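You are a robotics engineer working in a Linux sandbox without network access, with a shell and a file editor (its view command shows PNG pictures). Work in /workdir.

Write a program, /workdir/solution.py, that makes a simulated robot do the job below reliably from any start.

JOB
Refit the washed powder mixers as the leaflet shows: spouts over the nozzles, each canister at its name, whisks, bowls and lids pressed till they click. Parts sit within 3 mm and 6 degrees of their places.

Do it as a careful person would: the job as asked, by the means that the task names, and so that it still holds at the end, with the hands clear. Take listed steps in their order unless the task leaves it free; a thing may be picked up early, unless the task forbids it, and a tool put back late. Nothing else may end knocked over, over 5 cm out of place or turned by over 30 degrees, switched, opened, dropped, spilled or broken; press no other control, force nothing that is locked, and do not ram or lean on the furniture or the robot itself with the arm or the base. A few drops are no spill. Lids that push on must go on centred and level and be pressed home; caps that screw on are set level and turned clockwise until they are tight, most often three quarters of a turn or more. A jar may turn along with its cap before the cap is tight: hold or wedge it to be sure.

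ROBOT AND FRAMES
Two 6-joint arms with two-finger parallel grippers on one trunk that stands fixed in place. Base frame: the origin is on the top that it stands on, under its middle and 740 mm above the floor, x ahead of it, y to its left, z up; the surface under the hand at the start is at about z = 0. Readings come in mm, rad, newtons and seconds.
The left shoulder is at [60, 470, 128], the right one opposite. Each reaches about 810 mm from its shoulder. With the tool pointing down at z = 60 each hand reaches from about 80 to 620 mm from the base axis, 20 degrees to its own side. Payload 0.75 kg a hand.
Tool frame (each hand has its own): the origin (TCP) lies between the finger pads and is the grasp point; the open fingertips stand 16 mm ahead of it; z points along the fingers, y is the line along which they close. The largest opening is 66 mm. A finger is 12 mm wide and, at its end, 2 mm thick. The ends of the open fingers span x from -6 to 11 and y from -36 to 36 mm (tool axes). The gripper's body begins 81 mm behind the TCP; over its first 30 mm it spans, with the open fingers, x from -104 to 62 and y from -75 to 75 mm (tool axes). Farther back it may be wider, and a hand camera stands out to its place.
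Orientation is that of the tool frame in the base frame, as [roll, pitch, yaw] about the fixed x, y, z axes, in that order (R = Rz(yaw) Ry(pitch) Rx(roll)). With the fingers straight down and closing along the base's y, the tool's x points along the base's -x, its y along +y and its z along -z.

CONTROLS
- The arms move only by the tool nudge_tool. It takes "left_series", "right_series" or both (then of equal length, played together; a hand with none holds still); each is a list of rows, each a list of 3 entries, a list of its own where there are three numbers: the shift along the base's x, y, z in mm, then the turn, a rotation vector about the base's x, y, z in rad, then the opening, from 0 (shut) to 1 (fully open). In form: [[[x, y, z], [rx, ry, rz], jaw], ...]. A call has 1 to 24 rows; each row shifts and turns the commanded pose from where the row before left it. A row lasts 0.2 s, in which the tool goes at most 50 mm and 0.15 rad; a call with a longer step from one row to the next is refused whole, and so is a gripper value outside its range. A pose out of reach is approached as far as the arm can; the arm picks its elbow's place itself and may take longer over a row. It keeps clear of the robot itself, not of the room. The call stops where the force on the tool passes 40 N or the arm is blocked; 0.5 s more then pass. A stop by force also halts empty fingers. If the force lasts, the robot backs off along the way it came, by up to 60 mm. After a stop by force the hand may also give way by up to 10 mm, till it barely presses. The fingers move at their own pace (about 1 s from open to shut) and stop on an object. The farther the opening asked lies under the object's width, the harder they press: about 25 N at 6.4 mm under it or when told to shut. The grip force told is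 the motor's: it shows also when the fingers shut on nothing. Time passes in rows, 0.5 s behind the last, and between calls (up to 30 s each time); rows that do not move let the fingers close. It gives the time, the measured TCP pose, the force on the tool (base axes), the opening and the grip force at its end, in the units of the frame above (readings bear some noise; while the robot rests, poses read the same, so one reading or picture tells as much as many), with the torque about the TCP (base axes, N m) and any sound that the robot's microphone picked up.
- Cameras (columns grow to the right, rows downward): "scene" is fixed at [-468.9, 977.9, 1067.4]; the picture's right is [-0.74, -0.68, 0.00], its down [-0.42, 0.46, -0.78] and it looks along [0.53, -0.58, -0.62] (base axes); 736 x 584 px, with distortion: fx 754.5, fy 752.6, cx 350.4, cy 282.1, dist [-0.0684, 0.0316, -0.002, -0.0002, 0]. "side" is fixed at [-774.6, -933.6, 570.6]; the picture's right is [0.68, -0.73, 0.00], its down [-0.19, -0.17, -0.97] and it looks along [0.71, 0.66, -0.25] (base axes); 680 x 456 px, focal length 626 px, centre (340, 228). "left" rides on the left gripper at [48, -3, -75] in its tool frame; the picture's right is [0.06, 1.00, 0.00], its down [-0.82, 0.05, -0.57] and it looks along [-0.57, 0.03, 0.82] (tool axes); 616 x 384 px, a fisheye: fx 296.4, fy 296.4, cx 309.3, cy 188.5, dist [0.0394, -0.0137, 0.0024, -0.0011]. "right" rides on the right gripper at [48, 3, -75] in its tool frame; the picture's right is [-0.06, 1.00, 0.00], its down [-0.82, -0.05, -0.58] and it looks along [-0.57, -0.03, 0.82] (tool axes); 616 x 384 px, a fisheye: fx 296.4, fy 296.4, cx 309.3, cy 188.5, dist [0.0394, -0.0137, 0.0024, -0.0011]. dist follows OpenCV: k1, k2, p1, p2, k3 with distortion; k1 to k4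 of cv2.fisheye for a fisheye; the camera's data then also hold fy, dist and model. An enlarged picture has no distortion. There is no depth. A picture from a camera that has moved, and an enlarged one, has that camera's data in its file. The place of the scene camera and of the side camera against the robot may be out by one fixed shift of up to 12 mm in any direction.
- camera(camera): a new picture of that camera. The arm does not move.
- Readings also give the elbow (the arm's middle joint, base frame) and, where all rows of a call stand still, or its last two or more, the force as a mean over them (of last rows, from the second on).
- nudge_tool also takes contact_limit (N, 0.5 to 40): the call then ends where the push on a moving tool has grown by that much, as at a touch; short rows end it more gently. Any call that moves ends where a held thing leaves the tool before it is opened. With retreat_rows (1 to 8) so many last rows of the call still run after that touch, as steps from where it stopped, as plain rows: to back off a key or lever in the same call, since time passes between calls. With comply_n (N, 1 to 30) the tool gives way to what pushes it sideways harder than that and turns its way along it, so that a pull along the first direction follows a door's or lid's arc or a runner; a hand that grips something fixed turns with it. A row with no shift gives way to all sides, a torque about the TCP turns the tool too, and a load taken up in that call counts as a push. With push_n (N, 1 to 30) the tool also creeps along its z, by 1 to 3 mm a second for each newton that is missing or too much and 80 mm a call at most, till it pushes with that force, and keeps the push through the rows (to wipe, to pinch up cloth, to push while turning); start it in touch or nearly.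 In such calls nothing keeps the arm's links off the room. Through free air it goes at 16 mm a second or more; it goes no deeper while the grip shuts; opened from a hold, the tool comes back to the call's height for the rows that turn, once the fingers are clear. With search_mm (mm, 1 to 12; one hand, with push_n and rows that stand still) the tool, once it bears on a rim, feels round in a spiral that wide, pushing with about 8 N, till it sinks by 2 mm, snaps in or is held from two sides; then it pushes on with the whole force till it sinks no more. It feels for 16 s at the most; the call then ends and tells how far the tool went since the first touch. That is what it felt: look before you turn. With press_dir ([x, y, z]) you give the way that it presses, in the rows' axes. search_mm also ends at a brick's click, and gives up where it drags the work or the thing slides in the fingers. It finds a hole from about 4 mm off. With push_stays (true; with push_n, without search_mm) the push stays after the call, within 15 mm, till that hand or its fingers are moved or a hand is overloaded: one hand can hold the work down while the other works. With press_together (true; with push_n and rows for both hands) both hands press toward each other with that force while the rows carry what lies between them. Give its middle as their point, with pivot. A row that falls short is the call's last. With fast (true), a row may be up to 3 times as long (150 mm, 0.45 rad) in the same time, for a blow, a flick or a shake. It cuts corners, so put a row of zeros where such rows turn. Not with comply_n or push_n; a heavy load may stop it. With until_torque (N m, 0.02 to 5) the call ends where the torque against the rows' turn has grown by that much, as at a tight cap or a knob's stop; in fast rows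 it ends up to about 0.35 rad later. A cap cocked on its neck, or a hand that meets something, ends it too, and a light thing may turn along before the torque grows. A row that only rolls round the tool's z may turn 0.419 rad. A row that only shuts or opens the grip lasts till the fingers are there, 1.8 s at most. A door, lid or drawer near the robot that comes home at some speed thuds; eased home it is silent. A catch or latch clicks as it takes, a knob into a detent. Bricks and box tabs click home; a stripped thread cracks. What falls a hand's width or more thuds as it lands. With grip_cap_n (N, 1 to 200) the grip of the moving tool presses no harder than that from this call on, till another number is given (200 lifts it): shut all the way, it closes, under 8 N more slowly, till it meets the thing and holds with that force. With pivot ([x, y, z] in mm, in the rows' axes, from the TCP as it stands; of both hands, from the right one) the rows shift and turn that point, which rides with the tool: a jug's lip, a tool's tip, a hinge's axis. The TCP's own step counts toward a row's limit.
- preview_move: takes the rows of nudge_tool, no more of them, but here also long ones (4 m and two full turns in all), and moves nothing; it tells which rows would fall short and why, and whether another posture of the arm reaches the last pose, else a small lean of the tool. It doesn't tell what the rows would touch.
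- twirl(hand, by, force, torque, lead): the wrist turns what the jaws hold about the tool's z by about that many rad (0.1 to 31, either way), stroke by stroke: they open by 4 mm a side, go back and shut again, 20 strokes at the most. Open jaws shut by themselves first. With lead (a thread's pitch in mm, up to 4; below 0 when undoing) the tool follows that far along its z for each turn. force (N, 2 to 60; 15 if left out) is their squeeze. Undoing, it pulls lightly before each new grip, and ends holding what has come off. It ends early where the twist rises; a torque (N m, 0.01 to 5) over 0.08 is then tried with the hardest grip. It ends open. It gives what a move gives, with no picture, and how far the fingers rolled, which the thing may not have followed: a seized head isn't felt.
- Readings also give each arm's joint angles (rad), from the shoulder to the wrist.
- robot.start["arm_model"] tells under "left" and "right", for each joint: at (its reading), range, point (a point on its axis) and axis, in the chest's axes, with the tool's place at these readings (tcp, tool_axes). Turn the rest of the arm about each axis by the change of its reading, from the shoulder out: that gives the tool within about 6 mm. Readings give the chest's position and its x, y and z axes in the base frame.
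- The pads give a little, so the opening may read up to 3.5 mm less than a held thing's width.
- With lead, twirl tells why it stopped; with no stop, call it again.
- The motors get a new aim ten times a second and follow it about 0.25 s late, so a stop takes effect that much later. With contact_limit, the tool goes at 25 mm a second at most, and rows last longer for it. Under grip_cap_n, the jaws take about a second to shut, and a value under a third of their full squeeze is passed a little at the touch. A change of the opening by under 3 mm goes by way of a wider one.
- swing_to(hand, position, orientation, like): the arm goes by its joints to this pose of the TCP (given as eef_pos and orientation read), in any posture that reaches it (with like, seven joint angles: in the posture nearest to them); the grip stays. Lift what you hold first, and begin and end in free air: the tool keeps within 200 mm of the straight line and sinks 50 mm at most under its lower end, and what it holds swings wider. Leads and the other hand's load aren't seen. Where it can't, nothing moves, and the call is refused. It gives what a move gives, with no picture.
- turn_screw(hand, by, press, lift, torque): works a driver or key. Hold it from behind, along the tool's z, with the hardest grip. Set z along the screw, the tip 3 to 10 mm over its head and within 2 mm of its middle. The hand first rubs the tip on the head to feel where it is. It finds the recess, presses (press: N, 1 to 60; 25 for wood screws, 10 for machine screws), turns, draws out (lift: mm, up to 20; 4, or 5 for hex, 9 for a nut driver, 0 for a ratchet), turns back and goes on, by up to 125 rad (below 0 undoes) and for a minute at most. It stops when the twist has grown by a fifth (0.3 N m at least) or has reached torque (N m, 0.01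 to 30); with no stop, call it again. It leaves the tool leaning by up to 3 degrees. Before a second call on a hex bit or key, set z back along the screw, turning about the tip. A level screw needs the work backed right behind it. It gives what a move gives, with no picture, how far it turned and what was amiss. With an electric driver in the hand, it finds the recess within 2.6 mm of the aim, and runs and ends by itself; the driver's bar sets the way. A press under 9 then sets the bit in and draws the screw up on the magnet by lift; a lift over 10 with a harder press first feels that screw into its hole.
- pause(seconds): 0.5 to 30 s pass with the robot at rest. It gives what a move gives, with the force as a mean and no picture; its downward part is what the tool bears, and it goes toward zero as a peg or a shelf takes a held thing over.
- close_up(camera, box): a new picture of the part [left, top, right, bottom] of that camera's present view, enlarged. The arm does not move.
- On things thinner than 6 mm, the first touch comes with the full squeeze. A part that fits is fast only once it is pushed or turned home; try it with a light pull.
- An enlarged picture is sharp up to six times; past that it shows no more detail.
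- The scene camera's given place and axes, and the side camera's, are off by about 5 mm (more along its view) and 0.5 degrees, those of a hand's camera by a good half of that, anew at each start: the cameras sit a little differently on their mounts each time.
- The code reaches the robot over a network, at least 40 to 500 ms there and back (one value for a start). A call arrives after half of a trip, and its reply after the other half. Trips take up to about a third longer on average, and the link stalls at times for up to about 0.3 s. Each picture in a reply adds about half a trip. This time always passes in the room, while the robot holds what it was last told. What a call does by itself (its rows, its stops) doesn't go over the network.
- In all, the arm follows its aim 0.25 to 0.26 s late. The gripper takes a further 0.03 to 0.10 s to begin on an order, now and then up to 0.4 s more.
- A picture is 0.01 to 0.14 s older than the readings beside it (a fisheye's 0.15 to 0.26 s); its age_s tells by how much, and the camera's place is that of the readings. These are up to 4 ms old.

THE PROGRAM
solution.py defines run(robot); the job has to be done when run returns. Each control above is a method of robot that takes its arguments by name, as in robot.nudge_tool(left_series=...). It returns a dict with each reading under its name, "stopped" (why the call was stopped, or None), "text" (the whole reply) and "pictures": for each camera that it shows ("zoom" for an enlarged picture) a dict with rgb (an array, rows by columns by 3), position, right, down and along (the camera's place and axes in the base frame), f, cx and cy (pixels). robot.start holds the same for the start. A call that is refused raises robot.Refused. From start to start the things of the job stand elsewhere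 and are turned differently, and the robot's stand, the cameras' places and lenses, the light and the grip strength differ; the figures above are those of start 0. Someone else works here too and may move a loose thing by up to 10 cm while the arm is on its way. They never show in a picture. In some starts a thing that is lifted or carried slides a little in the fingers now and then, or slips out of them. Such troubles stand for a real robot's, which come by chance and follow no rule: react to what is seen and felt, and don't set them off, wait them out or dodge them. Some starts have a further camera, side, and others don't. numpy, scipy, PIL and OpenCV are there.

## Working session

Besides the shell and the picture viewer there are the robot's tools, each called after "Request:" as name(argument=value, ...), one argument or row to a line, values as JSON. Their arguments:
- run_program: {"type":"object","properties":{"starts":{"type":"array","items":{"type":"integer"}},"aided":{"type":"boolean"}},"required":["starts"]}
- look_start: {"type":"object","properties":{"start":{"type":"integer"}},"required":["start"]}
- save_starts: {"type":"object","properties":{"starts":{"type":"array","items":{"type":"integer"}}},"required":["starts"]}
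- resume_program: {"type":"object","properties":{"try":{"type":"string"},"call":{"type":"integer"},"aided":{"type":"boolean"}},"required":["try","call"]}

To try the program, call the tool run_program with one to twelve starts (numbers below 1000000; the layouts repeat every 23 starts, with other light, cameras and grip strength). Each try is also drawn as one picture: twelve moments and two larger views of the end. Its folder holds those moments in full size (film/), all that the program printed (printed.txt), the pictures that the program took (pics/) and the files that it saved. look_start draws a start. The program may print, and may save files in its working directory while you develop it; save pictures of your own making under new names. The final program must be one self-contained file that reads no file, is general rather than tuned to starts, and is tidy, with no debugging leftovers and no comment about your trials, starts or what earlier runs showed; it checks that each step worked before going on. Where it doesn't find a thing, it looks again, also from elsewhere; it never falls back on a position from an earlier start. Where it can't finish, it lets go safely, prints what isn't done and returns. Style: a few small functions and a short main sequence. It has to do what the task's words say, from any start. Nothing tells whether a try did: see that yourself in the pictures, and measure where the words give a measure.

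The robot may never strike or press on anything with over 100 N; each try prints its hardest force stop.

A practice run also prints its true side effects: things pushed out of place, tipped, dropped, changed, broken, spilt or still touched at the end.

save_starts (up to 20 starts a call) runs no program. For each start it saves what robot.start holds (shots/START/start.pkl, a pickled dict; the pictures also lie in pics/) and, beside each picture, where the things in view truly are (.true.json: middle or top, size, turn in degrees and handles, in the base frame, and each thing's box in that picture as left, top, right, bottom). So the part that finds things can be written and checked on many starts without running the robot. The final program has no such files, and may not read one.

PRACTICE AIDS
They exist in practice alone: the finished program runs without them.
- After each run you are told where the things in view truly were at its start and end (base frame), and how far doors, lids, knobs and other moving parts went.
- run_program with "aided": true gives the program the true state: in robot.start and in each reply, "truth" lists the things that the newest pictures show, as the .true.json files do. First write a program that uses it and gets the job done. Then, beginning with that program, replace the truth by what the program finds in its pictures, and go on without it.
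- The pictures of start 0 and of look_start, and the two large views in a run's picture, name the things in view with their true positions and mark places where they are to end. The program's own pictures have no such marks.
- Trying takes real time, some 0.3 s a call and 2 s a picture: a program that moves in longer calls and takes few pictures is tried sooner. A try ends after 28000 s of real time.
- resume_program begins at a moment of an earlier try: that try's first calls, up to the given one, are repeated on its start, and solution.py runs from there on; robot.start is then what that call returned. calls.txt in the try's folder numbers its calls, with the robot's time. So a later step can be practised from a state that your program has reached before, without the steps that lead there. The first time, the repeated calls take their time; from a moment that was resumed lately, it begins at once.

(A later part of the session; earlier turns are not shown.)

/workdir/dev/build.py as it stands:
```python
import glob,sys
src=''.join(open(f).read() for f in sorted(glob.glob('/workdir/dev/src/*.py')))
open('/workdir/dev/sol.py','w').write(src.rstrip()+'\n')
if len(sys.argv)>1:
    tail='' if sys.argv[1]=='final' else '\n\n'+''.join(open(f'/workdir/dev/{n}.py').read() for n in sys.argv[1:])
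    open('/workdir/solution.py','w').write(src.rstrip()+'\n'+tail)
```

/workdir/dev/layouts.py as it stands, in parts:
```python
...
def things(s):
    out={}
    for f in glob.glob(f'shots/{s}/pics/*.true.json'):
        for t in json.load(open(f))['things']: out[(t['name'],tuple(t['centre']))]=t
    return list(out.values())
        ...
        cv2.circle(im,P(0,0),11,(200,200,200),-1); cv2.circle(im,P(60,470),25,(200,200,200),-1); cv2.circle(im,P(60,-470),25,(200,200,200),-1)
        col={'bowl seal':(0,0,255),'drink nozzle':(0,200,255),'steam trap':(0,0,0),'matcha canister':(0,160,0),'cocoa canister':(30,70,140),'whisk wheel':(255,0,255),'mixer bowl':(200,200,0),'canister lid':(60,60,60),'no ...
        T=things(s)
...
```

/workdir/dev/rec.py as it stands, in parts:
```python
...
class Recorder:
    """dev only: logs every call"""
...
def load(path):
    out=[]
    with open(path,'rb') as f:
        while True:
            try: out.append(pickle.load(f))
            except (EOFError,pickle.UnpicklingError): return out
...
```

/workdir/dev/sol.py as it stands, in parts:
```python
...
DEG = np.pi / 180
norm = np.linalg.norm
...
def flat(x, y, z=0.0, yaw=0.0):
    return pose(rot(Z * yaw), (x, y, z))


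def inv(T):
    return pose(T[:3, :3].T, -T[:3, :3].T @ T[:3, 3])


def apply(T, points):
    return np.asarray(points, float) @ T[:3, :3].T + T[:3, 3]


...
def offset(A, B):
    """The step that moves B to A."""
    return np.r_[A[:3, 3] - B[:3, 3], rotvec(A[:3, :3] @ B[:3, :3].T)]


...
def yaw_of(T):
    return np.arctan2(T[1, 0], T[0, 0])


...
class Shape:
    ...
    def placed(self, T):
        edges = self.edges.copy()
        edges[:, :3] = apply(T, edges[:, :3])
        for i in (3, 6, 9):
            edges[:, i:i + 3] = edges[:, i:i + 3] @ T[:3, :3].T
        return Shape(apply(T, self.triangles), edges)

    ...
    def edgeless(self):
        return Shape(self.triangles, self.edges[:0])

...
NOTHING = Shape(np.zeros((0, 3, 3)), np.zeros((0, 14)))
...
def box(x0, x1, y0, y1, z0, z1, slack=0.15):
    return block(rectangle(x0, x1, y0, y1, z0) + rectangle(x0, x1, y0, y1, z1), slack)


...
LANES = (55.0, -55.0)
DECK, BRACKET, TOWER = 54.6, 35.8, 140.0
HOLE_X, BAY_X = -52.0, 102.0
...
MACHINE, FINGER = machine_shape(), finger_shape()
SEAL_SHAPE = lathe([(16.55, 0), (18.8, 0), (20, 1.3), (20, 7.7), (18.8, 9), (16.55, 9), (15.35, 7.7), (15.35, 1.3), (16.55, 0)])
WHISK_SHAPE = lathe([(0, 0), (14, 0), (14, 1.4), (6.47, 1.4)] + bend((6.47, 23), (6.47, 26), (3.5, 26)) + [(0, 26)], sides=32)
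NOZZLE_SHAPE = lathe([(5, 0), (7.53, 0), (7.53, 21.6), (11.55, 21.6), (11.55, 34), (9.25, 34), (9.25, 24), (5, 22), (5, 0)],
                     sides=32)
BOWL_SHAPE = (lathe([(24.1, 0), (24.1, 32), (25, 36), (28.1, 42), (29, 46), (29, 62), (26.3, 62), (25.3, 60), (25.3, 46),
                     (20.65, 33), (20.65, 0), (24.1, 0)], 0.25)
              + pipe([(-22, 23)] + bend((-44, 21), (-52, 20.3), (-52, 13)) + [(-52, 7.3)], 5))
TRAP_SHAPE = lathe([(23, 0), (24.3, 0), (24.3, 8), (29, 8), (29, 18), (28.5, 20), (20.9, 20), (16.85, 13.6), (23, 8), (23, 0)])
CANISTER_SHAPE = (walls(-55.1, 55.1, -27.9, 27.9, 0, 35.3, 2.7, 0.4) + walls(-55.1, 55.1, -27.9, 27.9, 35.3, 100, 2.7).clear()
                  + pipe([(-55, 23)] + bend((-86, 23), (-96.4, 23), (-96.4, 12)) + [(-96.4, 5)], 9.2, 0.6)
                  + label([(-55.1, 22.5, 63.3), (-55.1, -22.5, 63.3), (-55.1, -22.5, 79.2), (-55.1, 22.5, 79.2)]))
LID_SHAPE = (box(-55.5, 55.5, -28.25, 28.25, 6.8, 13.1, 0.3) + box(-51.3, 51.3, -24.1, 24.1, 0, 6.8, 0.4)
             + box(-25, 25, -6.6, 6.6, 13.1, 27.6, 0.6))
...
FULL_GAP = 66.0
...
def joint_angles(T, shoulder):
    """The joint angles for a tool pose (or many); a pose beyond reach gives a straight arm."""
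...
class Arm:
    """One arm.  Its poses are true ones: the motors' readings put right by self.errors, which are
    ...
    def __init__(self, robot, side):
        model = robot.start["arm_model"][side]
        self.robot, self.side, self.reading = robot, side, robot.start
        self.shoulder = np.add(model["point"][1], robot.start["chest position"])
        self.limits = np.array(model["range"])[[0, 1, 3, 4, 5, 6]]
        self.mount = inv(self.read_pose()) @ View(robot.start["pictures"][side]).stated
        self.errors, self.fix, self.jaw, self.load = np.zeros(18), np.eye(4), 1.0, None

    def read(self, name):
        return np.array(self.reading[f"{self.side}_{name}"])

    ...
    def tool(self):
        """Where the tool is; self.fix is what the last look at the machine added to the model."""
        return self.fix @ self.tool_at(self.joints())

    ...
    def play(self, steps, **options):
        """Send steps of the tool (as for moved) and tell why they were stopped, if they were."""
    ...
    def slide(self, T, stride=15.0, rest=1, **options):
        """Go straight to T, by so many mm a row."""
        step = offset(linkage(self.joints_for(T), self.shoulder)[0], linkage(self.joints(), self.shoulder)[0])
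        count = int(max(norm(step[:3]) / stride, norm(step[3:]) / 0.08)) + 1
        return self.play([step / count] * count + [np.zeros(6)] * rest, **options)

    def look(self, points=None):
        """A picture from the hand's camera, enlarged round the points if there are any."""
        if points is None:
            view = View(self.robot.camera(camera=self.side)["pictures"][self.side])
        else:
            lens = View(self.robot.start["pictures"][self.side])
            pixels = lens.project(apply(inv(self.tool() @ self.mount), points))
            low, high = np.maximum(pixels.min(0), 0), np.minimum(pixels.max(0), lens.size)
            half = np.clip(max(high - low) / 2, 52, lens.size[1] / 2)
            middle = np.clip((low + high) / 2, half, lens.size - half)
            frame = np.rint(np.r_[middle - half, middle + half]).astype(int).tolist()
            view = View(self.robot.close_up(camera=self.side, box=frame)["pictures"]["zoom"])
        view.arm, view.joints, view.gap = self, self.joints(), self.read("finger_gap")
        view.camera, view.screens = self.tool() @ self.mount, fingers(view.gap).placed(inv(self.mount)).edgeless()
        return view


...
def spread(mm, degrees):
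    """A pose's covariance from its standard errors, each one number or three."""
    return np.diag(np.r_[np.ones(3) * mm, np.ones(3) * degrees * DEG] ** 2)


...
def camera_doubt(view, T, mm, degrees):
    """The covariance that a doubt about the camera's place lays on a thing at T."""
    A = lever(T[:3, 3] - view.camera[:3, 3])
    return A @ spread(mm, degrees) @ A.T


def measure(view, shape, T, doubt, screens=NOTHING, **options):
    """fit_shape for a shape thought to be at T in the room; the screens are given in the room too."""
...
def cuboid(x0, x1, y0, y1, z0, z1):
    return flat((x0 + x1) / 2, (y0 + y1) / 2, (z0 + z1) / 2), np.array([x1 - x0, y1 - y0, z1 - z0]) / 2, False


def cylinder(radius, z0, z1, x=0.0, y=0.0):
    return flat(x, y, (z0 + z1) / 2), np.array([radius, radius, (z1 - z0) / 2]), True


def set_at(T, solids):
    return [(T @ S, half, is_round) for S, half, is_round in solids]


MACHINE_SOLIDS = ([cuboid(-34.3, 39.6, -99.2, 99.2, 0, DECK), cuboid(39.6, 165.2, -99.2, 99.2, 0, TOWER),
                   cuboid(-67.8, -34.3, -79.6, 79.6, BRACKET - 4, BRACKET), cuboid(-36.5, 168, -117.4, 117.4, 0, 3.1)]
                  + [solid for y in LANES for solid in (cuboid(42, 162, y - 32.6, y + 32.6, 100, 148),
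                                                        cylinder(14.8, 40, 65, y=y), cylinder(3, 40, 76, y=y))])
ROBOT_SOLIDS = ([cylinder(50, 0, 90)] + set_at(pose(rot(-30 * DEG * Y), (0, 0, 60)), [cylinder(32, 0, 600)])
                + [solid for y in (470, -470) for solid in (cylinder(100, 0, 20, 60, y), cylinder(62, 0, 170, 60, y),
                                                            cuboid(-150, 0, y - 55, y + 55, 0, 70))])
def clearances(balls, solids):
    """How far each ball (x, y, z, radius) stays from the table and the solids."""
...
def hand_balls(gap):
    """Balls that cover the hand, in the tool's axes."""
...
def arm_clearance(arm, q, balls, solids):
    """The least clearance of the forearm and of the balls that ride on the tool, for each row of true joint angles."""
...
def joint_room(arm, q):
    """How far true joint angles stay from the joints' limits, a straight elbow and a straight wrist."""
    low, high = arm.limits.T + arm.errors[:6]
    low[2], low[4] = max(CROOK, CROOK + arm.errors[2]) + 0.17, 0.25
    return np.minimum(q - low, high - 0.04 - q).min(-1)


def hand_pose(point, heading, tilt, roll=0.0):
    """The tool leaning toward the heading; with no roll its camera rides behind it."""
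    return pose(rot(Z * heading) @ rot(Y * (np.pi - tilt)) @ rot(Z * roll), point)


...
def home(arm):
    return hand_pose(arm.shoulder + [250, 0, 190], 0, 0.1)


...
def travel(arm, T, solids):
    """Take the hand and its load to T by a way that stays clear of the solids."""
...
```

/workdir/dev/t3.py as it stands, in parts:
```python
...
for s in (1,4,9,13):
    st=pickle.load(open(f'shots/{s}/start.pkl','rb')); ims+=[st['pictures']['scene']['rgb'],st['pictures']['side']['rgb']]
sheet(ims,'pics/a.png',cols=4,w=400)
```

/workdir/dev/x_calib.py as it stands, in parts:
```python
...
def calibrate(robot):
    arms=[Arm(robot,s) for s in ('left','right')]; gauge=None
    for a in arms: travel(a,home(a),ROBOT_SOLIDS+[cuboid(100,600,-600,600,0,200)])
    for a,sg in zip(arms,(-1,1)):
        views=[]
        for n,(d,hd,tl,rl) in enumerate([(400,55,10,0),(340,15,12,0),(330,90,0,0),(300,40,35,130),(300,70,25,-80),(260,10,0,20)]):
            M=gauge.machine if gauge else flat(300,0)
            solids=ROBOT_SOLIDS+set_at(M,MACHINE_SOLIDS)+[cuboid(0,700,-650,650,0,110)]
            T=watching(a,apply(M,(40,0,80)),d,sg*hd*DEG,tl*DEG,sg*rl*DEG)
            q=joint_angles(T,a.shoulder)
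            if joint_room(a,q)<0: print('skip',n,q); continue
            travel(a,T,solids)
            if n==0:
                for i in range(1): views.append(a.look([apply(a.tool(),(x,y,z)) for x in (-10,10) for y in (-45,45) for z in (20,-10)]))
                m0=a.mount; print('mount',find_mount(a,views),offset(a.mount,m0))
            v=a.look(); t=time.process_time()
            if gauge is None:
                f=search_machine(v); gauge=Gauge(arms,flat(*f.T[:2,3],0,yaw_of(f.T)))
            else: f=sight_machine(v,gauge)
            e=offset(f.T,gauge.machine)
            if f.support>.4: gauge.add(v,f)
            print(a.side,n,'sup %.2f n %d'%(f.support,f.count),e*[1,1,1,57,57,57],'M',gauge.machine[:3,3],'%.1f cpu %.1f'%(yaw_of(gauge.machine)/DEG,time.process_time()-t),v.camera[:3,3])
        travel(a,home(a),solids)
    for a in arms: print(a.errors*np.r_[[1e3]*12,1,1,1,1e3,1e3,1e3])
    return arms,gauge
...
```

```bash
cd /workdir; cat > dev/src/i_kinds.py <<'E'
# ------------------------------------------------------------ kinds of parts

class Kind:
    """What is known of a part: its looks, its bulk, its seat in a lane (x, z), how deep it goes
    into that seat, how many turns leave it the same, and the ways to grip it."""

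    def __init__(self, name, shape, solids, seat=None, depth=0.0, turns=1, grips=(), squeeze=25.0, press=0.0):
        self.name, self.shape, self.solids, self.seat, self.depth, self.turns = name, shape, solids, seat, depth, turns
        self.squeeze, self.press = squeeze, press
        self.grasps, self.widths, self.dislike, self.family = [], [], [], []
        for n, (x, height, floor, width, headings, dislike) in enumerate(grips):
            for lean, heading in itertools.product(range(-60, 61, 10), headings):
                bite = min(14, (height - floor - 5 * np.sin(abs(lean) * DEG)) / np.cos(lean * DEG))
                self.grasps.append(hand_pose((x, 0, height), heading * DEG, lean * DEG) @ flat(-3.5, 0, bite - 15.9))
                self.widths.append(width)
                self.dislike.append(dislike + (lean / 35) ** 2 + (max(0, lean - 15) / 25) ** 2)
                self.family.append((n, lean, heading % (360 // turns)))
        self.grasps, self.widths, self.dislike = (np.array(a) for a in (self.grasps, self.widths, self.dislike))
        self.family = np.array([self.family.index(f) for f in self.family])


ROUND = range(0, 360, 15)
SEAL = Kind("seal", SEAL_SHAPE, [cylinder(20, 0, 9)], (0, DECK), 10.3, 24, [(0, 6, 1.5, 40, ROUND, 0)], squeeze=6)
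WHISK = Kind("whisk", WHISK_SHAPE, [cylinder(14, 0, 8), cylinder(6.5, 0, 26)], (0, 65), 10.8, 24,
             [(0, 19, 10, 13, ROUND, 0)], press=20)
NOZZLE = Kind("nozzle", NOZZLE_SHAPE, [cylinder(7.5, 0, 22), cylinder(11.6, 21.6, 34)], (HOLE_X, BRACKET - 21.6), 21.6, 24,
              [(0, 29, 23.5, 23.1, ROUND, 0)])
BOWL = Kind("bowl", BOWL_SHAPE, [cylinder(24.1, 0, 40), cylinder(29, 36, 62), cuboid(-57, -20, -5, 5, 7, 28)], (0, DECK), 10.3, 1,
            [(0, 55, 46, 58, ROUND, 0)], press=20)
TRAP = Kind("steam trap", TRAP_SHAPE, [cylinder(29, 0, 20)], (0, DECK + 54), 8, 24, [(0, 14.5, 9, 58, ROUND, 0)])
CANISTER = Kind("canister", CANISTER_SHAPE, [cuboid(-55.1, 55.1, -27.9, 27.9, 0, 100), cuboid(-106, -55, -9.2, 9.2, 5, 32)],
                (BAY_X, TOWER), 7.9, 1, [(x, 86, 70, 55.8, (0, 180), d) for x, d in ((-8, 0), (-25, 1.5), (10, 1.5))])
LID = Kind("lid", LID_SHAPE, [cuboid(-55.5, 55.5, -28.3, 28.3, 0, 13.1), cuboid(-25, 25, -6.6, 6.6, 0, 27.6)],
           (BAY_X, TOWER + 93.2), 6.8, 2, [(0, 22, 15, 13.2, (0, 180), 0), (0, 22, 15, 50, (90, 270), 1.5)], press=20)
STAND = Kind("stand", box(-50, 50, -25, 25, 0, 8, 0.4), [cuboid(-50, 50, -25, 25, 0, 8), cylinder(13, 0, 22, 26), cylinder(13, 0, 22, -26)],
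             turns=2)


class Thing:
    """A part or a bystander.  lane is set once it is seated, in_hand while it is held."""

    def __init__(self, kind, T):
        self.kind, self.T, self.lane, self.in_hand = kind, T, None, None


E
cat > dev/src/j_plan.py <<'E'
# ---------------------------------------------------------- choosing grasps

def backed(T, up, back):
    """A tool pose (or many) raised by up and drawn back along its own axis."""
    T = T.copy()
    T[..., :3, 3] += up * Z - back * T[..., :3, 2]
    return T


def opening(width):
    return min(FULL_GAP, width + 18)


def tool_costs(arm, tools, widths, way, solids):
    """How awkward each tool pose is, with its way in and out as (up, back) pairs; inf if it cannot be."""
    q = [joint_angles(backed(tools, *step), arm.shoulder) for step in way]
    room = np.min([joint_room(arm, angles) for angles in q], 0)
    clear = np.where(room > 0, 30.0, -1.0)
    for angles, width in itertools.product(q, set(widths)):
        rows = np.nonzero((clear > 0) & (widths == width))[0]
        if len(rows):
            clear[rows] = np.minimum(clear[rows], arm_clearance(arm, angles[rows], hand_balls(opening(width)), solids))
    strain = (np.maximum(0, 0.3 - room) / 0.15) ** 2 + 0.1 * q[0][:, 3] ** 2 + 0.03 * q[0][:, 5] ** 2
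    return np.where(clear > 1, strain + (np.maximum(0, 10 - clear) / 3) ** 2, np.inf)


def pick_costs(arm, kind, T, solids):
    return tool_costs(arm, T @ kind.grasps, kind.widths, [(8, 0), (5, 20), (5, 60), (30, 0)], solids)


def place_way(kind):
    return [(8, 0), (kind.depth + 8, 0), (kind.depth + 22, 25)]


def by_family(kind, costs):
    """For each grasp, the least cost among those that the part's symmetry makes equal to it."""
    least = np.full(len(costs), np.inf)
    np.minimum.at(least, kind.family, costs)
    return least[kind.family]


def place_costs(arm, kind, T, solids):
    return by_family(kind, tool_costs(arm, T @ kind.grasps, kind.widths, place_way(kind), solids))


def turned_ways(kind, T):
    return np.array([T @ flat(0, 0, 0, 2 * np.pi * k / kind.turns) for k in range(kind.turns)])


E
python3 dev/build.py; cat > dev/truth.py <<'E'
from tools import *
KN={'bowl seal':SEAL,'whisk wheel':WHISK,'drink nozzle':NOZZLE,'mixer bowl':BOWL,'steam trap':TRAP,'matcha canister':CANISTER,'cocoa canister':CANISTER,'canister lid':LID,'nozzle stand':STAND}
def from_truth(t):
    k=KN[t['name']]; c=t['centre']; T=flat(c[0],c[1],t['foot_top_z'][0],(t['yaw']+90)*DEG)
    if k is BOWL: T=T@flat(14,0)
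    if k is CANISTER: T=T@flat(26,0)
    return k,T
E
cat > dev/t1.py <<'E'
from truth import *; from layouts import things,AM
import time
class R: pass
for s in range(23):
    r=R(); r.start=pickle.load(open(f'shots/{s}/start.pkl','rb')); arms=[Arm(r,h) for h in ('left','right')]
    M=flat(*np.mean(AM[s],0)[:2]); TH=[Thing(*from_truth(t)) for t in things(s) if t['name'] in KN]; out=[]; t0=time.time()
    for kind in (SEAL,WHISK,NOZZLE,BOWL,TRAP,CANISTER,LID):
        mine=sorted([t for t in TH if t.kind is kind],key=lambda t:-t.T[1,3]*(1 if kind is not CANISTER else -1))
        for th,y in zip(mine,LANES):
            S=M@flat(kind.seat[0],y,kind.seat[1]); sol_=ROBOT_SOLIDS+set_at(M,MACHINE_SOLIDS)+[x for o in TH if o is not th for x in set_at(o.T,o.kind.solids)]
            pk=[pick_costs(a,kind,th.T,sol_)+kind.dislike for a in arms]; pl=[place_costs(a,kind,S,sol_) for a in arms]
            c=[(p+q).min() for p,q in zip(pk,pl)]
            out.append('%s %4.1f/%3.1f/%3.1f'%(kind.name[:2],min(c),min(p.min() for p in pk),min((p+kind.dislike).min() for p in pl))); th.T=S
    print(s,' '.join(out).replace('inf','X').replace('  ',' '))
print(time.time()-t0)
E
python3 dev/t1.py
```

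```text
0 se 0.2/0.0/0.2 se 0.2/0.0/0.2 wh 0.1/0.0/0.1 wh 0.1/0.0/0.1 no 0.1/0.0/0.1 no 0.1/0.0/0.1 bo 10.4/0.0/0.0 bo 0.1/0.0/0.0 st 0.0/0.0/0.0 st 0.0/0.0/0.0 ca X/0.0/0.1 ca 1.5/0.1/1.5 li 0.5/0.1/0.4 li 5.8/0.0/2.2
1 se 0.2/0.0/0.2 se 0.9/0.0/0.2 wh 0.1/0.0/0.1 wh 6.8/6.7/0.1 no 4.4/4.3/0.1 no 0.1/0.0/0.1 bo 0.1/0.0/0.0 bo 0.0/0.0/0.0 st 0.0/0.0/0.0 st 0.5/0.0/0.0 ca 1.8/0.0/1.5 ca X/0.1/0.2 li 2.4/0.2/2.2 li 1.3/1.2/0.5
2 se 0.2/0.0/0.2 se 0.2/0.0/0.2 wh 0.1/0.0/0.1 wh 0.1/0.0/0.1 no 1.1/0.5/0.1 no 0.1/0.0/0.1 bo 0.5/0.1/0.0 bo 0.1/0.0/0.0 st 0.0/0.0/0.0 st 0.5/0.4/0.0 ca X/0.0/0.1 ca 1.8/0.0/0.9 li 0.5/0.1/0.4 li 1.6/0.1/1.5
3 se 0.2/0.0/0.2 se 0.2/0.0/0.2 wh 0.1/0.0/0.1 wh 0.5/0.4/0.1 no 0.1/0.0/0.1 no 0.1/0.0/0.1 bo 3.7/0.0/0.0 bo 0.0/0.0/0.0 st 0.0/0.0/0.0 st X/X/0.0 ca 6.6/0.0/0.9 ca 5.0/0.0/0.9 li 1.6/0.1/1.5 li 1.6/0.0/1.5
4 se 0.2/0.0/0.2 se 0.5/0.2/0.2 wh 0.1/0.0/0.1 wh 0.1/0.0/0.1 no 0.3/0.0/0.1 no 0.1/0.0/0.1 bo X/0.1/0.0 bo 0.1/0.0/0.0 st 0.0/0.0/0.0 st 0.1/0.0/0.0 ca X/0.0/0.1 ca 1.6/0.1/0.9 li 0.5/0.1/0.4 li 3.5/0.3/1.5
5 se 0.2/0.0/0.2 se 0.5/0.0/0.2 wh 0.1/0.0/0.1 wh 0.1/0.0/0.1 no 0.1/0.0/0.1 no 0.1/0.0/0.1 bo 0.4/0.0/0.0 bo 0.0/0.0/0.0 st 0.0/0.0/0.0 st 1.8/1.7/0.0 ca 3.3/0.0/0.9 ca X/0.0/0.8 li 1.6/0.1/1.5 li 1.5/1.3/1.0
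6 se 0.2/0.0/0.2 se 0.5/0.2/0.2 wh 0.1/0.0/0.1 wh 0.1/0.0/0.1 no 0.4/0.0/0.1 no 0.1/0.0/0.1 bo X/0.0/0.0 bo 0.0/0.0/0.0 st 0.0/0.0/0.0 st 1.2/1.1/0.0 ca X/0.0/0.4 ca 2.3/0.1/1.5 li 0.9/0.0/0.9 li 4.4/4.2/1.7
7 se 0.2/0.1/0.2 se 0.2/0.0/0.2 wh 0.1/0.0/0.1 wh 2.4/2.3/0.1 no 0.1/0.0/0.1 no 0.1/0.0/0.1 bo 1.0/0.0/0.0 bo 0.1/0.0/0.0 st 0.0/0.0/0.0 st 0.0/0.0/0.0 ca X/0.0/0.1 ca 1.8/0.0/1.2 li 0.5/0.1/0.4 li 2.5/0.1/1.5
8 se 0.3/0.1/0.2 se 2.0/1.9/0.2 wh 0.1/0.0/0.1 wh 0.4/0.0/0.1 no 0.1/0.0/0.1 no 0.1/0.0/0.1 bo 0.6/0.0/0.0 bo 0.0/0.0/0.0 st 0.0/0.0/0.0 st 0.1/0.0/0.0 ca X/0.0/0.9 ca X/0.0/0.9 li 1.5/0.0/1.4 li X/X/1.5
9 se 0.2/0.0/0.2 se 0.2/0.0/0.2 wh 0.1/0.0/0.1 wh 0.2/0.0/0.1 no 0.1/0.0/0.1 no 0.1/0.0/0.1 bo 0.4/0.0/0.0 bo 0.0/0.0/0.0 st 0.0/0.0/0.0 st 3.2/3.1/0.0 ca 4.8/0.0/0.9 ca X/0.0/0.9 li 1.6/0.0/1.5 li 1.4/0.0/1.3
10 se 0.2/0.0/0.2 se 0.2/0.1/0.2 wh 0.1/0.0/0.1 wh 0.1/0.0/0.1 no 0.1/0.0/0.1 no 0.1/0.0/0.1 bo 0.1/0.0/0.0 bo 0.0/0.0/0.0 st 0.0/0.0/0.0 st 0.9/0.0/0.0 ca 1.5/0.0/1.5 ca X/0.1/0.1 li 2.4/0.1/1.8 li 0.4/0.3/0.4
11 se 0.2/0.0/0.2 se 0.2/0.0/0.2 wh 0.1/0.0/0.1 wh 0.1/0.0/0.1 no 0.1/0.0/0.1 no 0.1/0.0/0.1 bo X/0.1/0.0 bo 0.1/0.0/0.0 st 0.0/0.0/0.0 st 0.4/0.0/0.0 ca 3.4/0.0/0.9 ca 5.4/0.0/0.9 li 1.6/0.1/1.5 li 2.8/0.8/1.3
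12 se 0.2/0.0/0.2 se 0.5/0.2/0.2 wh 0.2/0.1/0.1 wh 0.1/0.0/0.1 no 0.1/0.0/0.1 no 0.1/0.0/0.1 bo 1.1/0.1/0.0 bo 0.0/0.0/0.0 st 0.0/0.0/0.0 st 0.0/0.0/0.0 ca X/0.0/0.4 ca 4.4/0.0/1.5 li 1.0/0.0/0.9 li 2.3/0.1/2.2
13 se 0.2/0.0/0.2 se 0.2/0.0/0.2 wh 0.1/0.0/0.1 wh 0.1/0.0/0.1 no 0.1/0.0/0.1 no 0.1/0.0/0.1 bo X/0.1/0.0 bo 0.1/0.0/0.0 st 0.0/0.0/0.0 st 0.1/0.0/0.0 ca X/0.0/0.1 ca 1.8/0.0/0.9 li 0.5/0.0/0.4 li 2.8/2.7/1.5
14 se 0.2/0.0/0.2 se 0.2/0.0/0.2 wh 0.1/0.0/0.1 wh 3.8/3.6/0.1 no 0.1/0.0/0.1 no 0.1/0.0/0.1 bo X/0.1/0.0 bo 0.0/0.0/0.0 st 0.0/0.0/0.0 st 0.0/0.0/0.0 ca X/0.0/0.1 ca 1.5/0.0/0.9 li 0.5/0.1/0.4 li 1.6/0.0/1.5
15 se 0.2/0.0/0.2 se 0.2/0.0/0.2 wh 0.1/0.0/0.1 wh 0.4/0.0/0.1 no 0.1/0.0/0.1 no 0.1/0.0/0.1 bo 0.1/0.0/0.0 bo 0.0/0.0/0.0 st 0.0/0.0/0.0 st 0.1/0.1/0.0 ca 1.6/0.0/0.9 ca X/0.0/0.1 li 2.6/0.1/1.5 li 0.4/0.0/0.4
16 se 0.2/0.0/0.2 se 0.2/0.0/0.2 wh 0.1/0.0/0.1 wh 0.2/0.1/0.1 no 0.1/0.0/0.1 no 0.1/0.0/0.1 bo 13.9/0.0/0.0 bo 0.0/0.0/0.0 st 0.0/0.0/0.0 st 4.6/4.5/0.0 ca X/0.0/0.4 ca 2.3/0.0/1.5 li 0.6/0.0/0.6 li 3.0/0.3/2.2
17 se 1.2/1.1/0.2 se 0.2/0.1/0.2 wh 0.1/0.0/0.1 wh 0.4/0.1/0.1 no 0.1/0.0/0.1 no 0.1/0.0/0.1 bo 0.1/0.0/0.0 bo 0.0/0.0/0.0 st 0.1/0.1/0.0 st 0.0/0.0/0.0 ca 1.5/0.0/1.0 ca X/0.0/0.1 li 1.6/0.1/1.5 li 0.4/0.0/0.4
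18 se 0.2/0.0/0.2 se 0.5/0.0/0.2 wh 0.1/0.0/0.1 wh 0.1/0.0/0.1 no 0.1/0.0/0.1 no 0.1/0.0/0.1 bo 0.4/0.0/0.0 bo 0.0/0.0/0.0 st 0.0/0.0/0.0 st 0.4/0.0/0.0 ca X/0.0/0.9 ca 4.5/0.0/0.9 li 1.5/0.0/1.5 li 1.4/1.0/1.2
19 se 0.2/0.0/0.2 se 0.5/0.0/0.2 wh 0.3/0.2/0.1 wh 0.1/0.0/0.1 no 0.1/0.0/0.1 no 0.1/0.0/0.1 bo 0.4/0.0/0.0 bo 0.1/0.0/0.0 st 0.0/0.0/0.0 st X/X/0.0 ca X/0.0/0.9 ca 3.4/0.0/0.9 li 1.3/0.0/1.2 li 1.7/0.0/1.5
20 se 0.2/0.0/0.2 se 0.2/0.0/0.2 wh 0.1/0.0/0.1 wh 0.4/0.4/0.1 no 0.1/0.0/0.1 no 0.1/0.0/0.1 bo 1.0/0.0/0.0 bo 0.1/0.0/0.0 st 0.0/0.0/0.0 st 0.0/0.0/0.0 ca X/0.0/0.1 ca 1.5/0.1/1.1 li 0.4/0.0/0.4 li 1.7/0.1/1.6
21 se 0.2/0.0/0.2 se 0.5/0.4/0.2 wh 0.2/0.1/0.1 wh 0.1/0.0/0.1 no 0.1/0.0/0.1 no 0.1/0.0/0.1 bo 1.5/0.0/0.0 bo 0.1/0.0/0.0 st 0.0/0.0/0.0 st 1.2/1.2/0.0 ca X/0.0/0.1 ca 1.5/0.0/1.4 li 0.5/0.0/0.4 li 2.2/0.1/1.7
22 se 0.2/0.0/0.2 se 0.2/0.0/0.2 wh 0.1/0.0/0.1 wh 0.1/0.0/0.1 no 0.1/0.0/0.1 no 8.6/8.5/0.1 bo 0.5/0.5/0.0 bo 0.1/0.0/0.0 st 0.0/0.0/0.0 st 0.1/0.0/0.0 ca X/0.0/0.2 ca 8.6/0.0/0.4 li 0.6/0.0/0.5 li 5.6/5.4/0.9
7.6408531665802
```

```bash
cd /workdir; cat > dev/x_phys.py <<'E'
import sys,time,pickle,traceback; sys.path.insert(0,'/workdir/dev')
from rec import Recorder
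from layouts import *
K6=np.array([1,1,1,57.3,57.3,57.3])
def f1(v): return np.array2string(np.asarray(v,float),precision=1,suppress_small=True,max_line_width=200)
class Bench:
    def __init__(s,arms,gauge,things): s.arms,s.gauge,s.things=arms,gauge,things
    def solids(s,without=None):
        return ROBOT_SOLIDS+set_at(s.gauge.machine,MACHINE_SOLIDS)+[x for t in s.things if t is not without and t.in_hand is None for x in set_at(t.T,t.kind.solids)]
    def screens(s,without,near):
        return sum((t.kind.shape.edgeless().placed(t.T) for t in s.things if t is not without and t.in_hand is None and norm(t.T[:2,3]-near[:2])<130),NOTHING)
    def seat(s,kind,lane): return s.gauge.machine@flat(kind.seat[0],lane,kind.seat[1])
def settle(arm,T,within=1.0,tries=5,tag=''):
    out=[]
    for _ in range(tries):
        miss=offset(T,arm.tool()); out.append('%.1f/%.1f'%(norm(miss[:3]),norm(miss[3:])/DEG))
        if norm(miss[:3])<within and norm(miss[3:])<.015: break
        arm.slide(T)
    print('  settle',tag,' '.join(out),f1(offset(T,arm.tool())*K6))
def jaws(arm,gap,**o):
    arm.jaw=gap/FULL_GAP; arm.play([np.zeros(6)]*2,**o)
def around(T,kind,margin):
    p=kind.shape.edges[::7,:3]; lo,hi=p.min(0)-margin,p.max(0)+margin
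    return apply(T,list(itertools.product(*zip(lo,hi))))
def see(bench,arm,th,mm):
    v=arm.look(around(th.T,th.kind,mm*2+6))
    f=measure(v,th.kind.shape,th.T,spread((mm,mm,2.5),(.7,.7,4)),bench.screens(th,th.T[:3,3])+MACHINE.edgeless().placed(bench.gauge.machine),reach=int(mm*2*v.focal[0]/norm(th.T[:3,3]-v.camera[:3,3])),stages=(12,6,4))
    print('  see',th.kind.name,'call',arm.robot.n,'sup %.2f'%f.support,f1(offset(f.T,th.T)*K6)); th.T=f.T
def pick(bench,arm,th,g):
    k=th.kind; G=k.grasps[g]; arm.jaw=opening(k.widths[g])/FULL_GAP; arm.fix=np.eye(4)
    travel(arm,backed(th.T@G,5,60),bench.solids()); see(bench,arm,th,5)
    settle(arm,backed(th.T@G,5,20),1.5,3); see(bench,arm,th,1.5)
    settle(arm,backed(th.T@G,2,8),1.2,3); settle(arm,th.T@G,1.2,3)
    jaws(arm,0,grip_cap_n=k.squeeze); print('  gap',arm.read('finger_gap'),arm.read('grip_force'),f1(offset(th.T@G,arm.tool())*K6))
    th.in_hand=inv(arm.tool())@th.T; arm.load=th
    arm.slide(backed(arm.tool(),35,0)); print('  lifted gap',arm.read('finger_gap'),arm.reading['stopped'])
def sight(bench,arm,th,S):
    k=th.kind; P=arm.tool()@th.in_hand
    v=arm.look(np.vstack([around(P,k,8),around(S,k,45)]))
    f=measure(v,k.shape,P,spread(2,3),reach=15,stages=(12,6,4)); d=offset(f.T,P)
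    th.in_hand=inv(arm.tool())@f.T
    scr=bench.screens(th,S[:3,3])+k.shape.edgeless().placed(f.T); M=bench.gauge.machine
    m=measure(v,MACHINE,M,camera_doubt(v,M,2,.4),scr,reach=12,stages=(9,5,3,3))
    t0=arm.tool(); arm.fix=M@inv(m.T)@arm.fix
    print('  sight call',arm.robot.n,'part %.2f'%f.support,f1(d*K6),'machine %.2f'%m.support,m.count,f1(offset(arm.tool(),t0)*K6))
def tell(arm,th,S,tag):
    r=arm.reading; print('  ',tag,f1(offset(arm.tool()@th.in_hand,S)*K6),'F',arm.read('contact_force'),'gap',arm.read('finger_gap'),r['stopped'],[(k,v) for k,v in r.items() if not k.startswith(('left_','right_','chest')) and k not in('text','time','stopped','pictures')],[l for l in r['text'].split('\n') if not l.startswith(('left_','right_','chest','time'))])
def place(bench,arm,th,S,lane=None):
    k=th.kind; ways=turned_ways(k,S); w=np.full(len(ways),float(arm.read('finger_gap')))
    c=tool_costs(arm,ways@inv(th.in_hand),w,place_way(k),bench.solids()); S=ways[c.argmin()]; goal=lambda: S@inv(th.in_hand)
    print(' place cost %.1f'%c.min())
    travel(arm,backed(goal(),k.depth+22+(25 if k is BOWL else 0),25),bench.solids())
    if k is BOWL: settle(arm,backed(goal(),k.depth+35,0),2,3)
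    settle(arm,backed(goal(),k.depth+10,0),2,3); sight(bench,arm,th,S)
    settle(arm,backed(goal(),k.depth+4,0),.8,5); sight(bench,arm,th,S)
    settle(arm,backed(goal(),k.depth+2,0),.8,4)
    for h in (k.depth-2,k.depth/2-1,0): arm.slide(backed(goal(),h,0),4); tell(arm,th,S,'down')
    for n in ((5,10,15,22) if k.press and lane is not None else (4,)):
        arm.play([np.zeros(6)]*6,push_n=n,press_dir=[0,0,-1]); tell(arm,th,S,'push%d'%n)
        if 'click' in arm.reading['text']: break
    arm.play([np.zeros(6)]*3); tell(arm,th,S,'rest')
    jaws(arm,opening(w[0]),grip_cap_n=200); tell(arm,th,S,'open'); th.in_hand=None; th.T=S; arm.load=None; th.lane=lane
    arm.slide(backed(arm.tool(),15,35)); see(bench,arm,th,1.5); arm.fix=np.eye(4)
def fit_part(bench,th,lane):
    k=th.kind; S=bench.seat(k,lane); so=bench.solids(th)
    pk=[pick_costs(a,k,th.T,so)+k.dislike for a in bench.arms]; pl=[place_costs(a,k,S,so) for a in bench.arms]
    c=np.array(pk)+pl; a,g=np.unravel_index(c.argmin(),c.shape); arm=bench.arms[a]
    if c.min()>6:
        best=None
        for x,y,yaw in itertools.product((150,),(-60,60),range(0,360//k.turns,30)):
            R=flat(x,y,0,yaw*DEG)
            c1=np.array([p+place_costs(a,k,R,so) for a,p in zip(bench.arms,pk)]); c2=np.array([p+pick_costs(a,k,R,so)+k.dislike for a,p in zip(bench.arms,pl)])
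            if clearances(np.c_[apply(R,k.shape.edges[::20,:3])*[1,1,0]+[0,0,40],0*k.shape.edges[::20,0]],so).min()>20 and (best is None or c1.min()+c2.min()<best[0]): best=(c1.min()+c2.min(),R,np.unravel_index(c1.argmin(),c1.shape))
        _,R,(a,g)=best; arm=bench.arms[a]; print('RELAY',k.name,best[0],R[:3,3],arm.side)
        use(bench,arm); pick(bench,arm,th,g); ways=turned_ways(k,R)
        c=tool_costs(arm,ways@inv(th.in_hand),np.full(len(ways),k.widths[g]),place_way(k),bench.solids()); R=ways[c.argmin()]
        travel(arm,backed(R@inv(th.in_hand),40,0),bench.solids()); settle(arm,backed(R@inv(th.in_hand),8,0),2,3)
        arm.play([np.zeros(6)]*6,push_n=4,press_dir=[0,0,-1]); tell(arm,th,R,'setdown'); th.T=arm.tool()@th.in_hand; th.T=flat(*th.T[:2,3],0,yaw_of(th.T))
        jaws(arm,66,grip_cap_n=200); th.in_hand=None; arm.load=None; arm.slide(backed(arm.tool(),15,45))
        return fit_part(bench,th,lane)
    print('PART',k.name,lane,arm.side,'cost %.1f'%c.min(),'lean %.0f'%(np.arcsin(-k.grasps[g][2,0])/DEG),'call',arm.robot.n)
    use(bench,arm); pick(bench,arm,th,g); place(bench,arm,th,S,lane)
def use(bench,arm):
    for o in bench.arms:
        if o is not arm and norm(o.tool()[:3,3]-home(o)[:3,3])>40: travel(o,home(o),bench.solids())
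def run(robot):
    import json,os
    t=time.time(); robot=Recorder(robot); arms,gauge=calibrate(robot); os.chdir('/workdir')
    KN={'bowl seal':SEAL,'whisk wheel':WHISK,'drink nozzle':NOZZLE,'mixer bowl':BOWL,'steam trap':TRAP,'matcha canister':CANISTER,'cocoa canister':CANISTER,'canister lid':LID,'nozzle stand':STAND}
    TH=[Thing(KN[x['name']],flat(*x['centre'][:2],x['foot_top_z'][0],(x['yaw']+90)*DEG)@flat({BOWL:14,CANISTER:26}.get(KN[x['name']],0),0)) for x in things(LAYOUT) if x['name'] in KN]
    bench=Bench(arms,gauge,TH)
    try:
        for kind in KINDS:
            for th,y in zip(sorted([t for t in TH if t.kind is kind],key=lambda t:-t.T[1,3]*(1 if kind is not CANISTER else -1)),LANES): fit_part(bench,th,y)
    except Exception: print(traceback.format_exc()[-900:])
    print('\n'*60,'real',time.time()-t,robot.n)
LAYOUT=0; KINDS=(SEAL,WHISK,NOZZLE)
E
sed -i 's/^AM=pickle.load(open(.dev/AM=pickle.load(open('"'"'\/workdir\/dev/; s/glob.glob(f.shots/glob.glob(f'"'"'\/workdir\/shots/' dev/layouts.py; python3 dev/build.py x_calib x_phys; python3 -c "import solution"
```

```text
(no output)
```

Request:
run_program(
  starts=[0],
)

```text
start 0: the program ran to its end; ended at 80 s after 30 calls; force stops 0; side effects: none; picture: runs/012_start0/film.png
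truly, at the start (base frame, mm): bowl seal middle [393.0, 256.0, 5.0], turned -44.0 degrees; drink nozzle middle [77.0, -49.0, 17.0], turned -94.0 degrees; steam trap middle [176.0, 75.0, 10.0], turned 144.0 degrees; matcha canister middle [310.0, -399.0, 50.0], turned 59.0 degrees; bowl seal middle [230.0, 326.0, 5.0], turned -166.0 degrees; drink nozzle middle [246.0, -175.0, 25.0], turned -91.0 degrees; steam trap middle [56.0, 228.0, 10.0], turned 138.0 degrees; cocoa canister middle [352.0, 473.0, 50.0], turned 10.0 degrees; whisk wheel middle [246.0, 227.0, 13.0], turned 52.0 degrees; mixer bowl middle [351.0, -116.0, 31.0], turned 145.0 degrees; canister lid middle [523.0, -195.0, 14.0], turned 130.0 degrees; whisk wheel middle [523.0, 226.0, 13.0], turned 165.0 degrees; mixer bowl middle [366.0, -252.0, 31.0], turned -87.0 degrees; canister lid middle [465.0, 366.0, 14.0], turned -19.0 degrees; nozzle stand middle [246.0, -148.0, 11.0], turned -91.0 degrees
truly, at the end (base frame, mm): bowl seal middle [393.0, 256.0, 5.0], turned -44.0 degrees; drink nozzle middle [77.0, -49.0, 17.0], turned -94.0 degrees; steam trap middle [176.0, 75.0, 10.0], turned 144.0 degrees; matcha canister middle [310.0, -399.0, 50.0], turned 59.0 degrees; bowl seal middle [230.0, 326.0, 5.0], turned -166.0 degrees; drink nozzle middle [246.0, -175.0, 25.0], turned -91.0 degrees; steam trap middle [56.0, 228.0, 10.0], turned 138.0 degrees; cocoa canister middle [352.0, 473.0, 50.0], turned 10.0 degrees; whisk wheel middle [246.0, 227.0, 13.0], turned 52.0 degrees; mixer bowl middle [351.0, -116.0, 31.0], turned 145.0 degrees; canister lid middle [523.0, -195.0, 14.0], turned 130.0 degrees; whisk wheel middle [523.0, 226.0, 13.0], turned 165.0 degrees; mixer bowl middle [366.0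, -252.0, 31.0], turned -87.0 degrees; canister lid middle [465.0, 366.0, 14.0], turned -19.0 degrees; mixer leaflet middle [659.0, 390.0, 133.0], turned -90.0 degrees
63  0.3   0.15  0.04] M [315.61  47.63   0.  ] -0.6 cpu 0.2 [145.3   90.1  345.05]
left 2 sup 0.61 n 2550 [ 0.26  0.7   0.38 -0.02  0.12 -0.04] M [316.23  48.08   0.01] -0.4 cpu 0.2 [348.63 191.35 374.67]
left 3 sup 0.77 n 2351 [ 0.34 -0.75  0.38 -0.35 -0.01 -0.21] M [316.2   48.56   0.03] -0.5 cpu 0.2 [237.49  18.81 346.63]
left 4 sup 0.73 n 1663 [ 0.01  0.28 -1.03  0.06 -0.32 -0.06] M [316.56  47.82  -0.01] -0.3 cpu 0.2 [429.77 221.66 312.63]
left 5 sup 0.78 n 2329 [ 0.19 -0.3   0.74 -0.09 -0.11  0.02] M [316.44  47.76  -0.01] -0.3 cpu 0.2 [246.75  21.5  316.83]
mount True [-0.28  1.52 -2.3  -0.    0.    0.  ]
right 0 sup 0.76 n 2797 [-12.18 -12.93  -7.52  -1.64   1.22   1.86] M [320.5   50.16  -0.01] 0.2 cpu 0.2 [ 209.73 -143.53  399.64]
right 1 sup 0.73 n 2554 [ 0.07 -1.2  -2.89 -0.25 -0.09  0.03] M [319.21  49.13  -0.01] 0.1 cpu 0.2 [152.65   6.98 344.03]
skip 2 [ 0.96  0.75  0.2   0.    2.2  -0.61]
right 3 sup 0.75 n 2297 [ 0.26  2.03  0.74  0.22  0.19 -0.01] M [319.77  49.36  -0.03] 0.1 cpu 0.2 [233.43  80.97 340.25]
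right 4 sup 0.72 n 1629 [ 1.3   0.72  1.68  0.22 -0.15  0.02] M [318.67  48.84  -0.02] -0.0 cpu 0.2 [ 433.78 -125.7   314.66]
skip 5 [ 1.16  0.89  0.2  -0.    2.06  1.33]
[  4.96   3.44 -10.72 -13.71 -11.58 -30.13   0.    -0.05   2.02  -3.29   1.31  -0.    -0.6    0.12   0.01  -0.01  -1.44  -0.47]
[  4.64  -0.51 -11.51 -13.61 -32.89  28.65   0.    -0.41   4.11   2.46  -1.25  -0.    -0.77   0.42  -0.06  -1.39   1.62   0.45]
PART seal 55.0 left cost 0.2 lean 10 call 30
^^^^^^^^^^^^^^^^^^^^^^
  File "solution.py", line 729, in travel
    stopped = arm.follow([arm.joints_for(linkage(q, arm.shoulder)[0]) for q in best], 0.8 if arm.load else 1.0)
  File "solution.py", line 503, in follow
    return self.play([offset(b, a) for a, b in zip(T, T[1:])] + [np.zeros(6)] * 2)
           ~~~~~~~~~^^^^^^^^^^^^^^^^^^^^^^^^^^^^^^^^^^^^^^^^^^^^^^^^^^^^^^^^^^^^^^
  File "solution.py", line 487, in play
    self.reading = self.robot.nudge_tool(**{f"{self.side}_series": rows[i:i + 24]}, **options)
                   ~~~~~~~~~~~~~~~~~~~~~^^^^^^^^^^^^^^^^^^^^^^^^^^^^^^^^^^^^^^^^^^^^^^^^^^^^^^
  File "/workdir/dev/rec.py", line 8, in call
    r=getattr(s._r,name)(**kw); s.n+=1; s.last=r
         ~~~~^^^^^^^^^^^^^^^^^^
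FileNotFoundError: [Errno 2] No such file or directory: '.link/new'





























































 real 68.59587788581848 30
```

```bash
cd /workdir; sed -i "s/; os.chdir('\/workdir')//; s/^    t=time.time(); robot=Recorder(robot); arms,gauge=calibrate(robot)/    sys.stdout=open('log.txt','w',buffering=1); t=time.time(); robot=Recorder(robot); arms,gauge=calibrate(robot)/; s/'\\\\n'\*60,//" dev/x_phys.py; python3 dev/build.py x_calib x_phys; grep -n "real\|log.txt" solution.py
```

```text
894:    t=time.time(); robot=Recorder(robot); calibrate(robot); print('real',time.time()-t,robot.n)
982:    sys.stdout=open('log.txt','w',buffering=1); t=time.time(); robot=Recorder(robot); arms,gauge=calibrate(robot)
990:    print('real',time.time()-t,robot.n)
```

Request:
run_program(
  starts=[0],
)

```text
start 0: the program ran to its end; ended at 417 s after 242 calls; force stops 0; side effects: none; picture: runs/013_start0/film.png
truly, at the start (base frame, mm): bowl seal middle [393.0, 256.0, 5.0], turned -44.0 degrees; drink nozzle middle [77.0, -49.0, 17.0], turned -94.0 degrees; steam trap middle [176.0, 75.0, 10.0], turned 144.0 degrees; matcha canister middle [310.0, -399.0, 50.0], turned 59.0 degrees; bowl seal middle [230.0, 326.0, 5.0], turned -166.0 degrees; drink nozzle middle [246.0, -175.0, 25.0], turned -91.0 degrees; steam trap middle [56.0, 228.0, 10.0], turned 138.0 degrees; cocoa canister middle [352.0, 473.0, 50.0], turned 10.0 degrees; whisk wheel middle [246.0, 227.0, 13.0], turned 52.0 degrees; mixer bowl middle [351.0, -116.0, 31.0], turned 145.0 degrees; canister lid middle [523.0, -195.0, 14.0], turned 130.0 degrees; whisk wheel middle [523.0, 226.0, 13.0], turned 165.0 degrees; mixer bowl middle [366.0, -252.0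, 31.0], turned -87.0 degrees; canister lid middle [465.0, 366.0, 14.0], turned -19.0 degrees; nozzle stand middle [246.0, -148.0, 11.0], turned -91.0 degrees
truly, at the end (base frame, mm): bowl seal middle [315.0, -4.0, 60.0], turned -27.0 degrees; drink nozzle middle [263.0, 104.0, 31.0], turned 134.0 degrees; steam trap middle [176.0, 75.0, 10.0], turned 144.0 degrees; matcha canister middle [310.0, -399.0, 50.0], turned 59.0 degrees; bowl seal middle [315.0, 105.0, 60.0], turned -149.0 degrees; drink nozzle middle [264.0, -5.0, 31.0], turned 31.0 degrees; steam trap middle [56.0, 228.0, 10.0], turned 138.0 degrees; cocoa canister middle [352.0, 473.0, 50.0], turned 10.0 degrees; whisk wheel middle [315.0, 105.0, 78.0], turned 89.0 degrees; mixer bowl middle [351.0, -116.0, 31.0], turned 145.0 degrees; canister lid middle [523.0, -195.0, 14.0], turned 130.0 degrees; whisk wheel middle [315.0, -5.0, 78.0], turned 178.0 degrees; mixer bowl middle [366.0, -252.0, 31.0], turned -87.0 degrees; canister lid middle [465.0, 366.0, 14.0], turned -19.0 degrees; nozzle stand middle [245.0, -153.0, 11.0], turned -92.0 degrees; mixer leaflet middle [659.0, 390.0, 133.0], turned -90.0 degrees
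```

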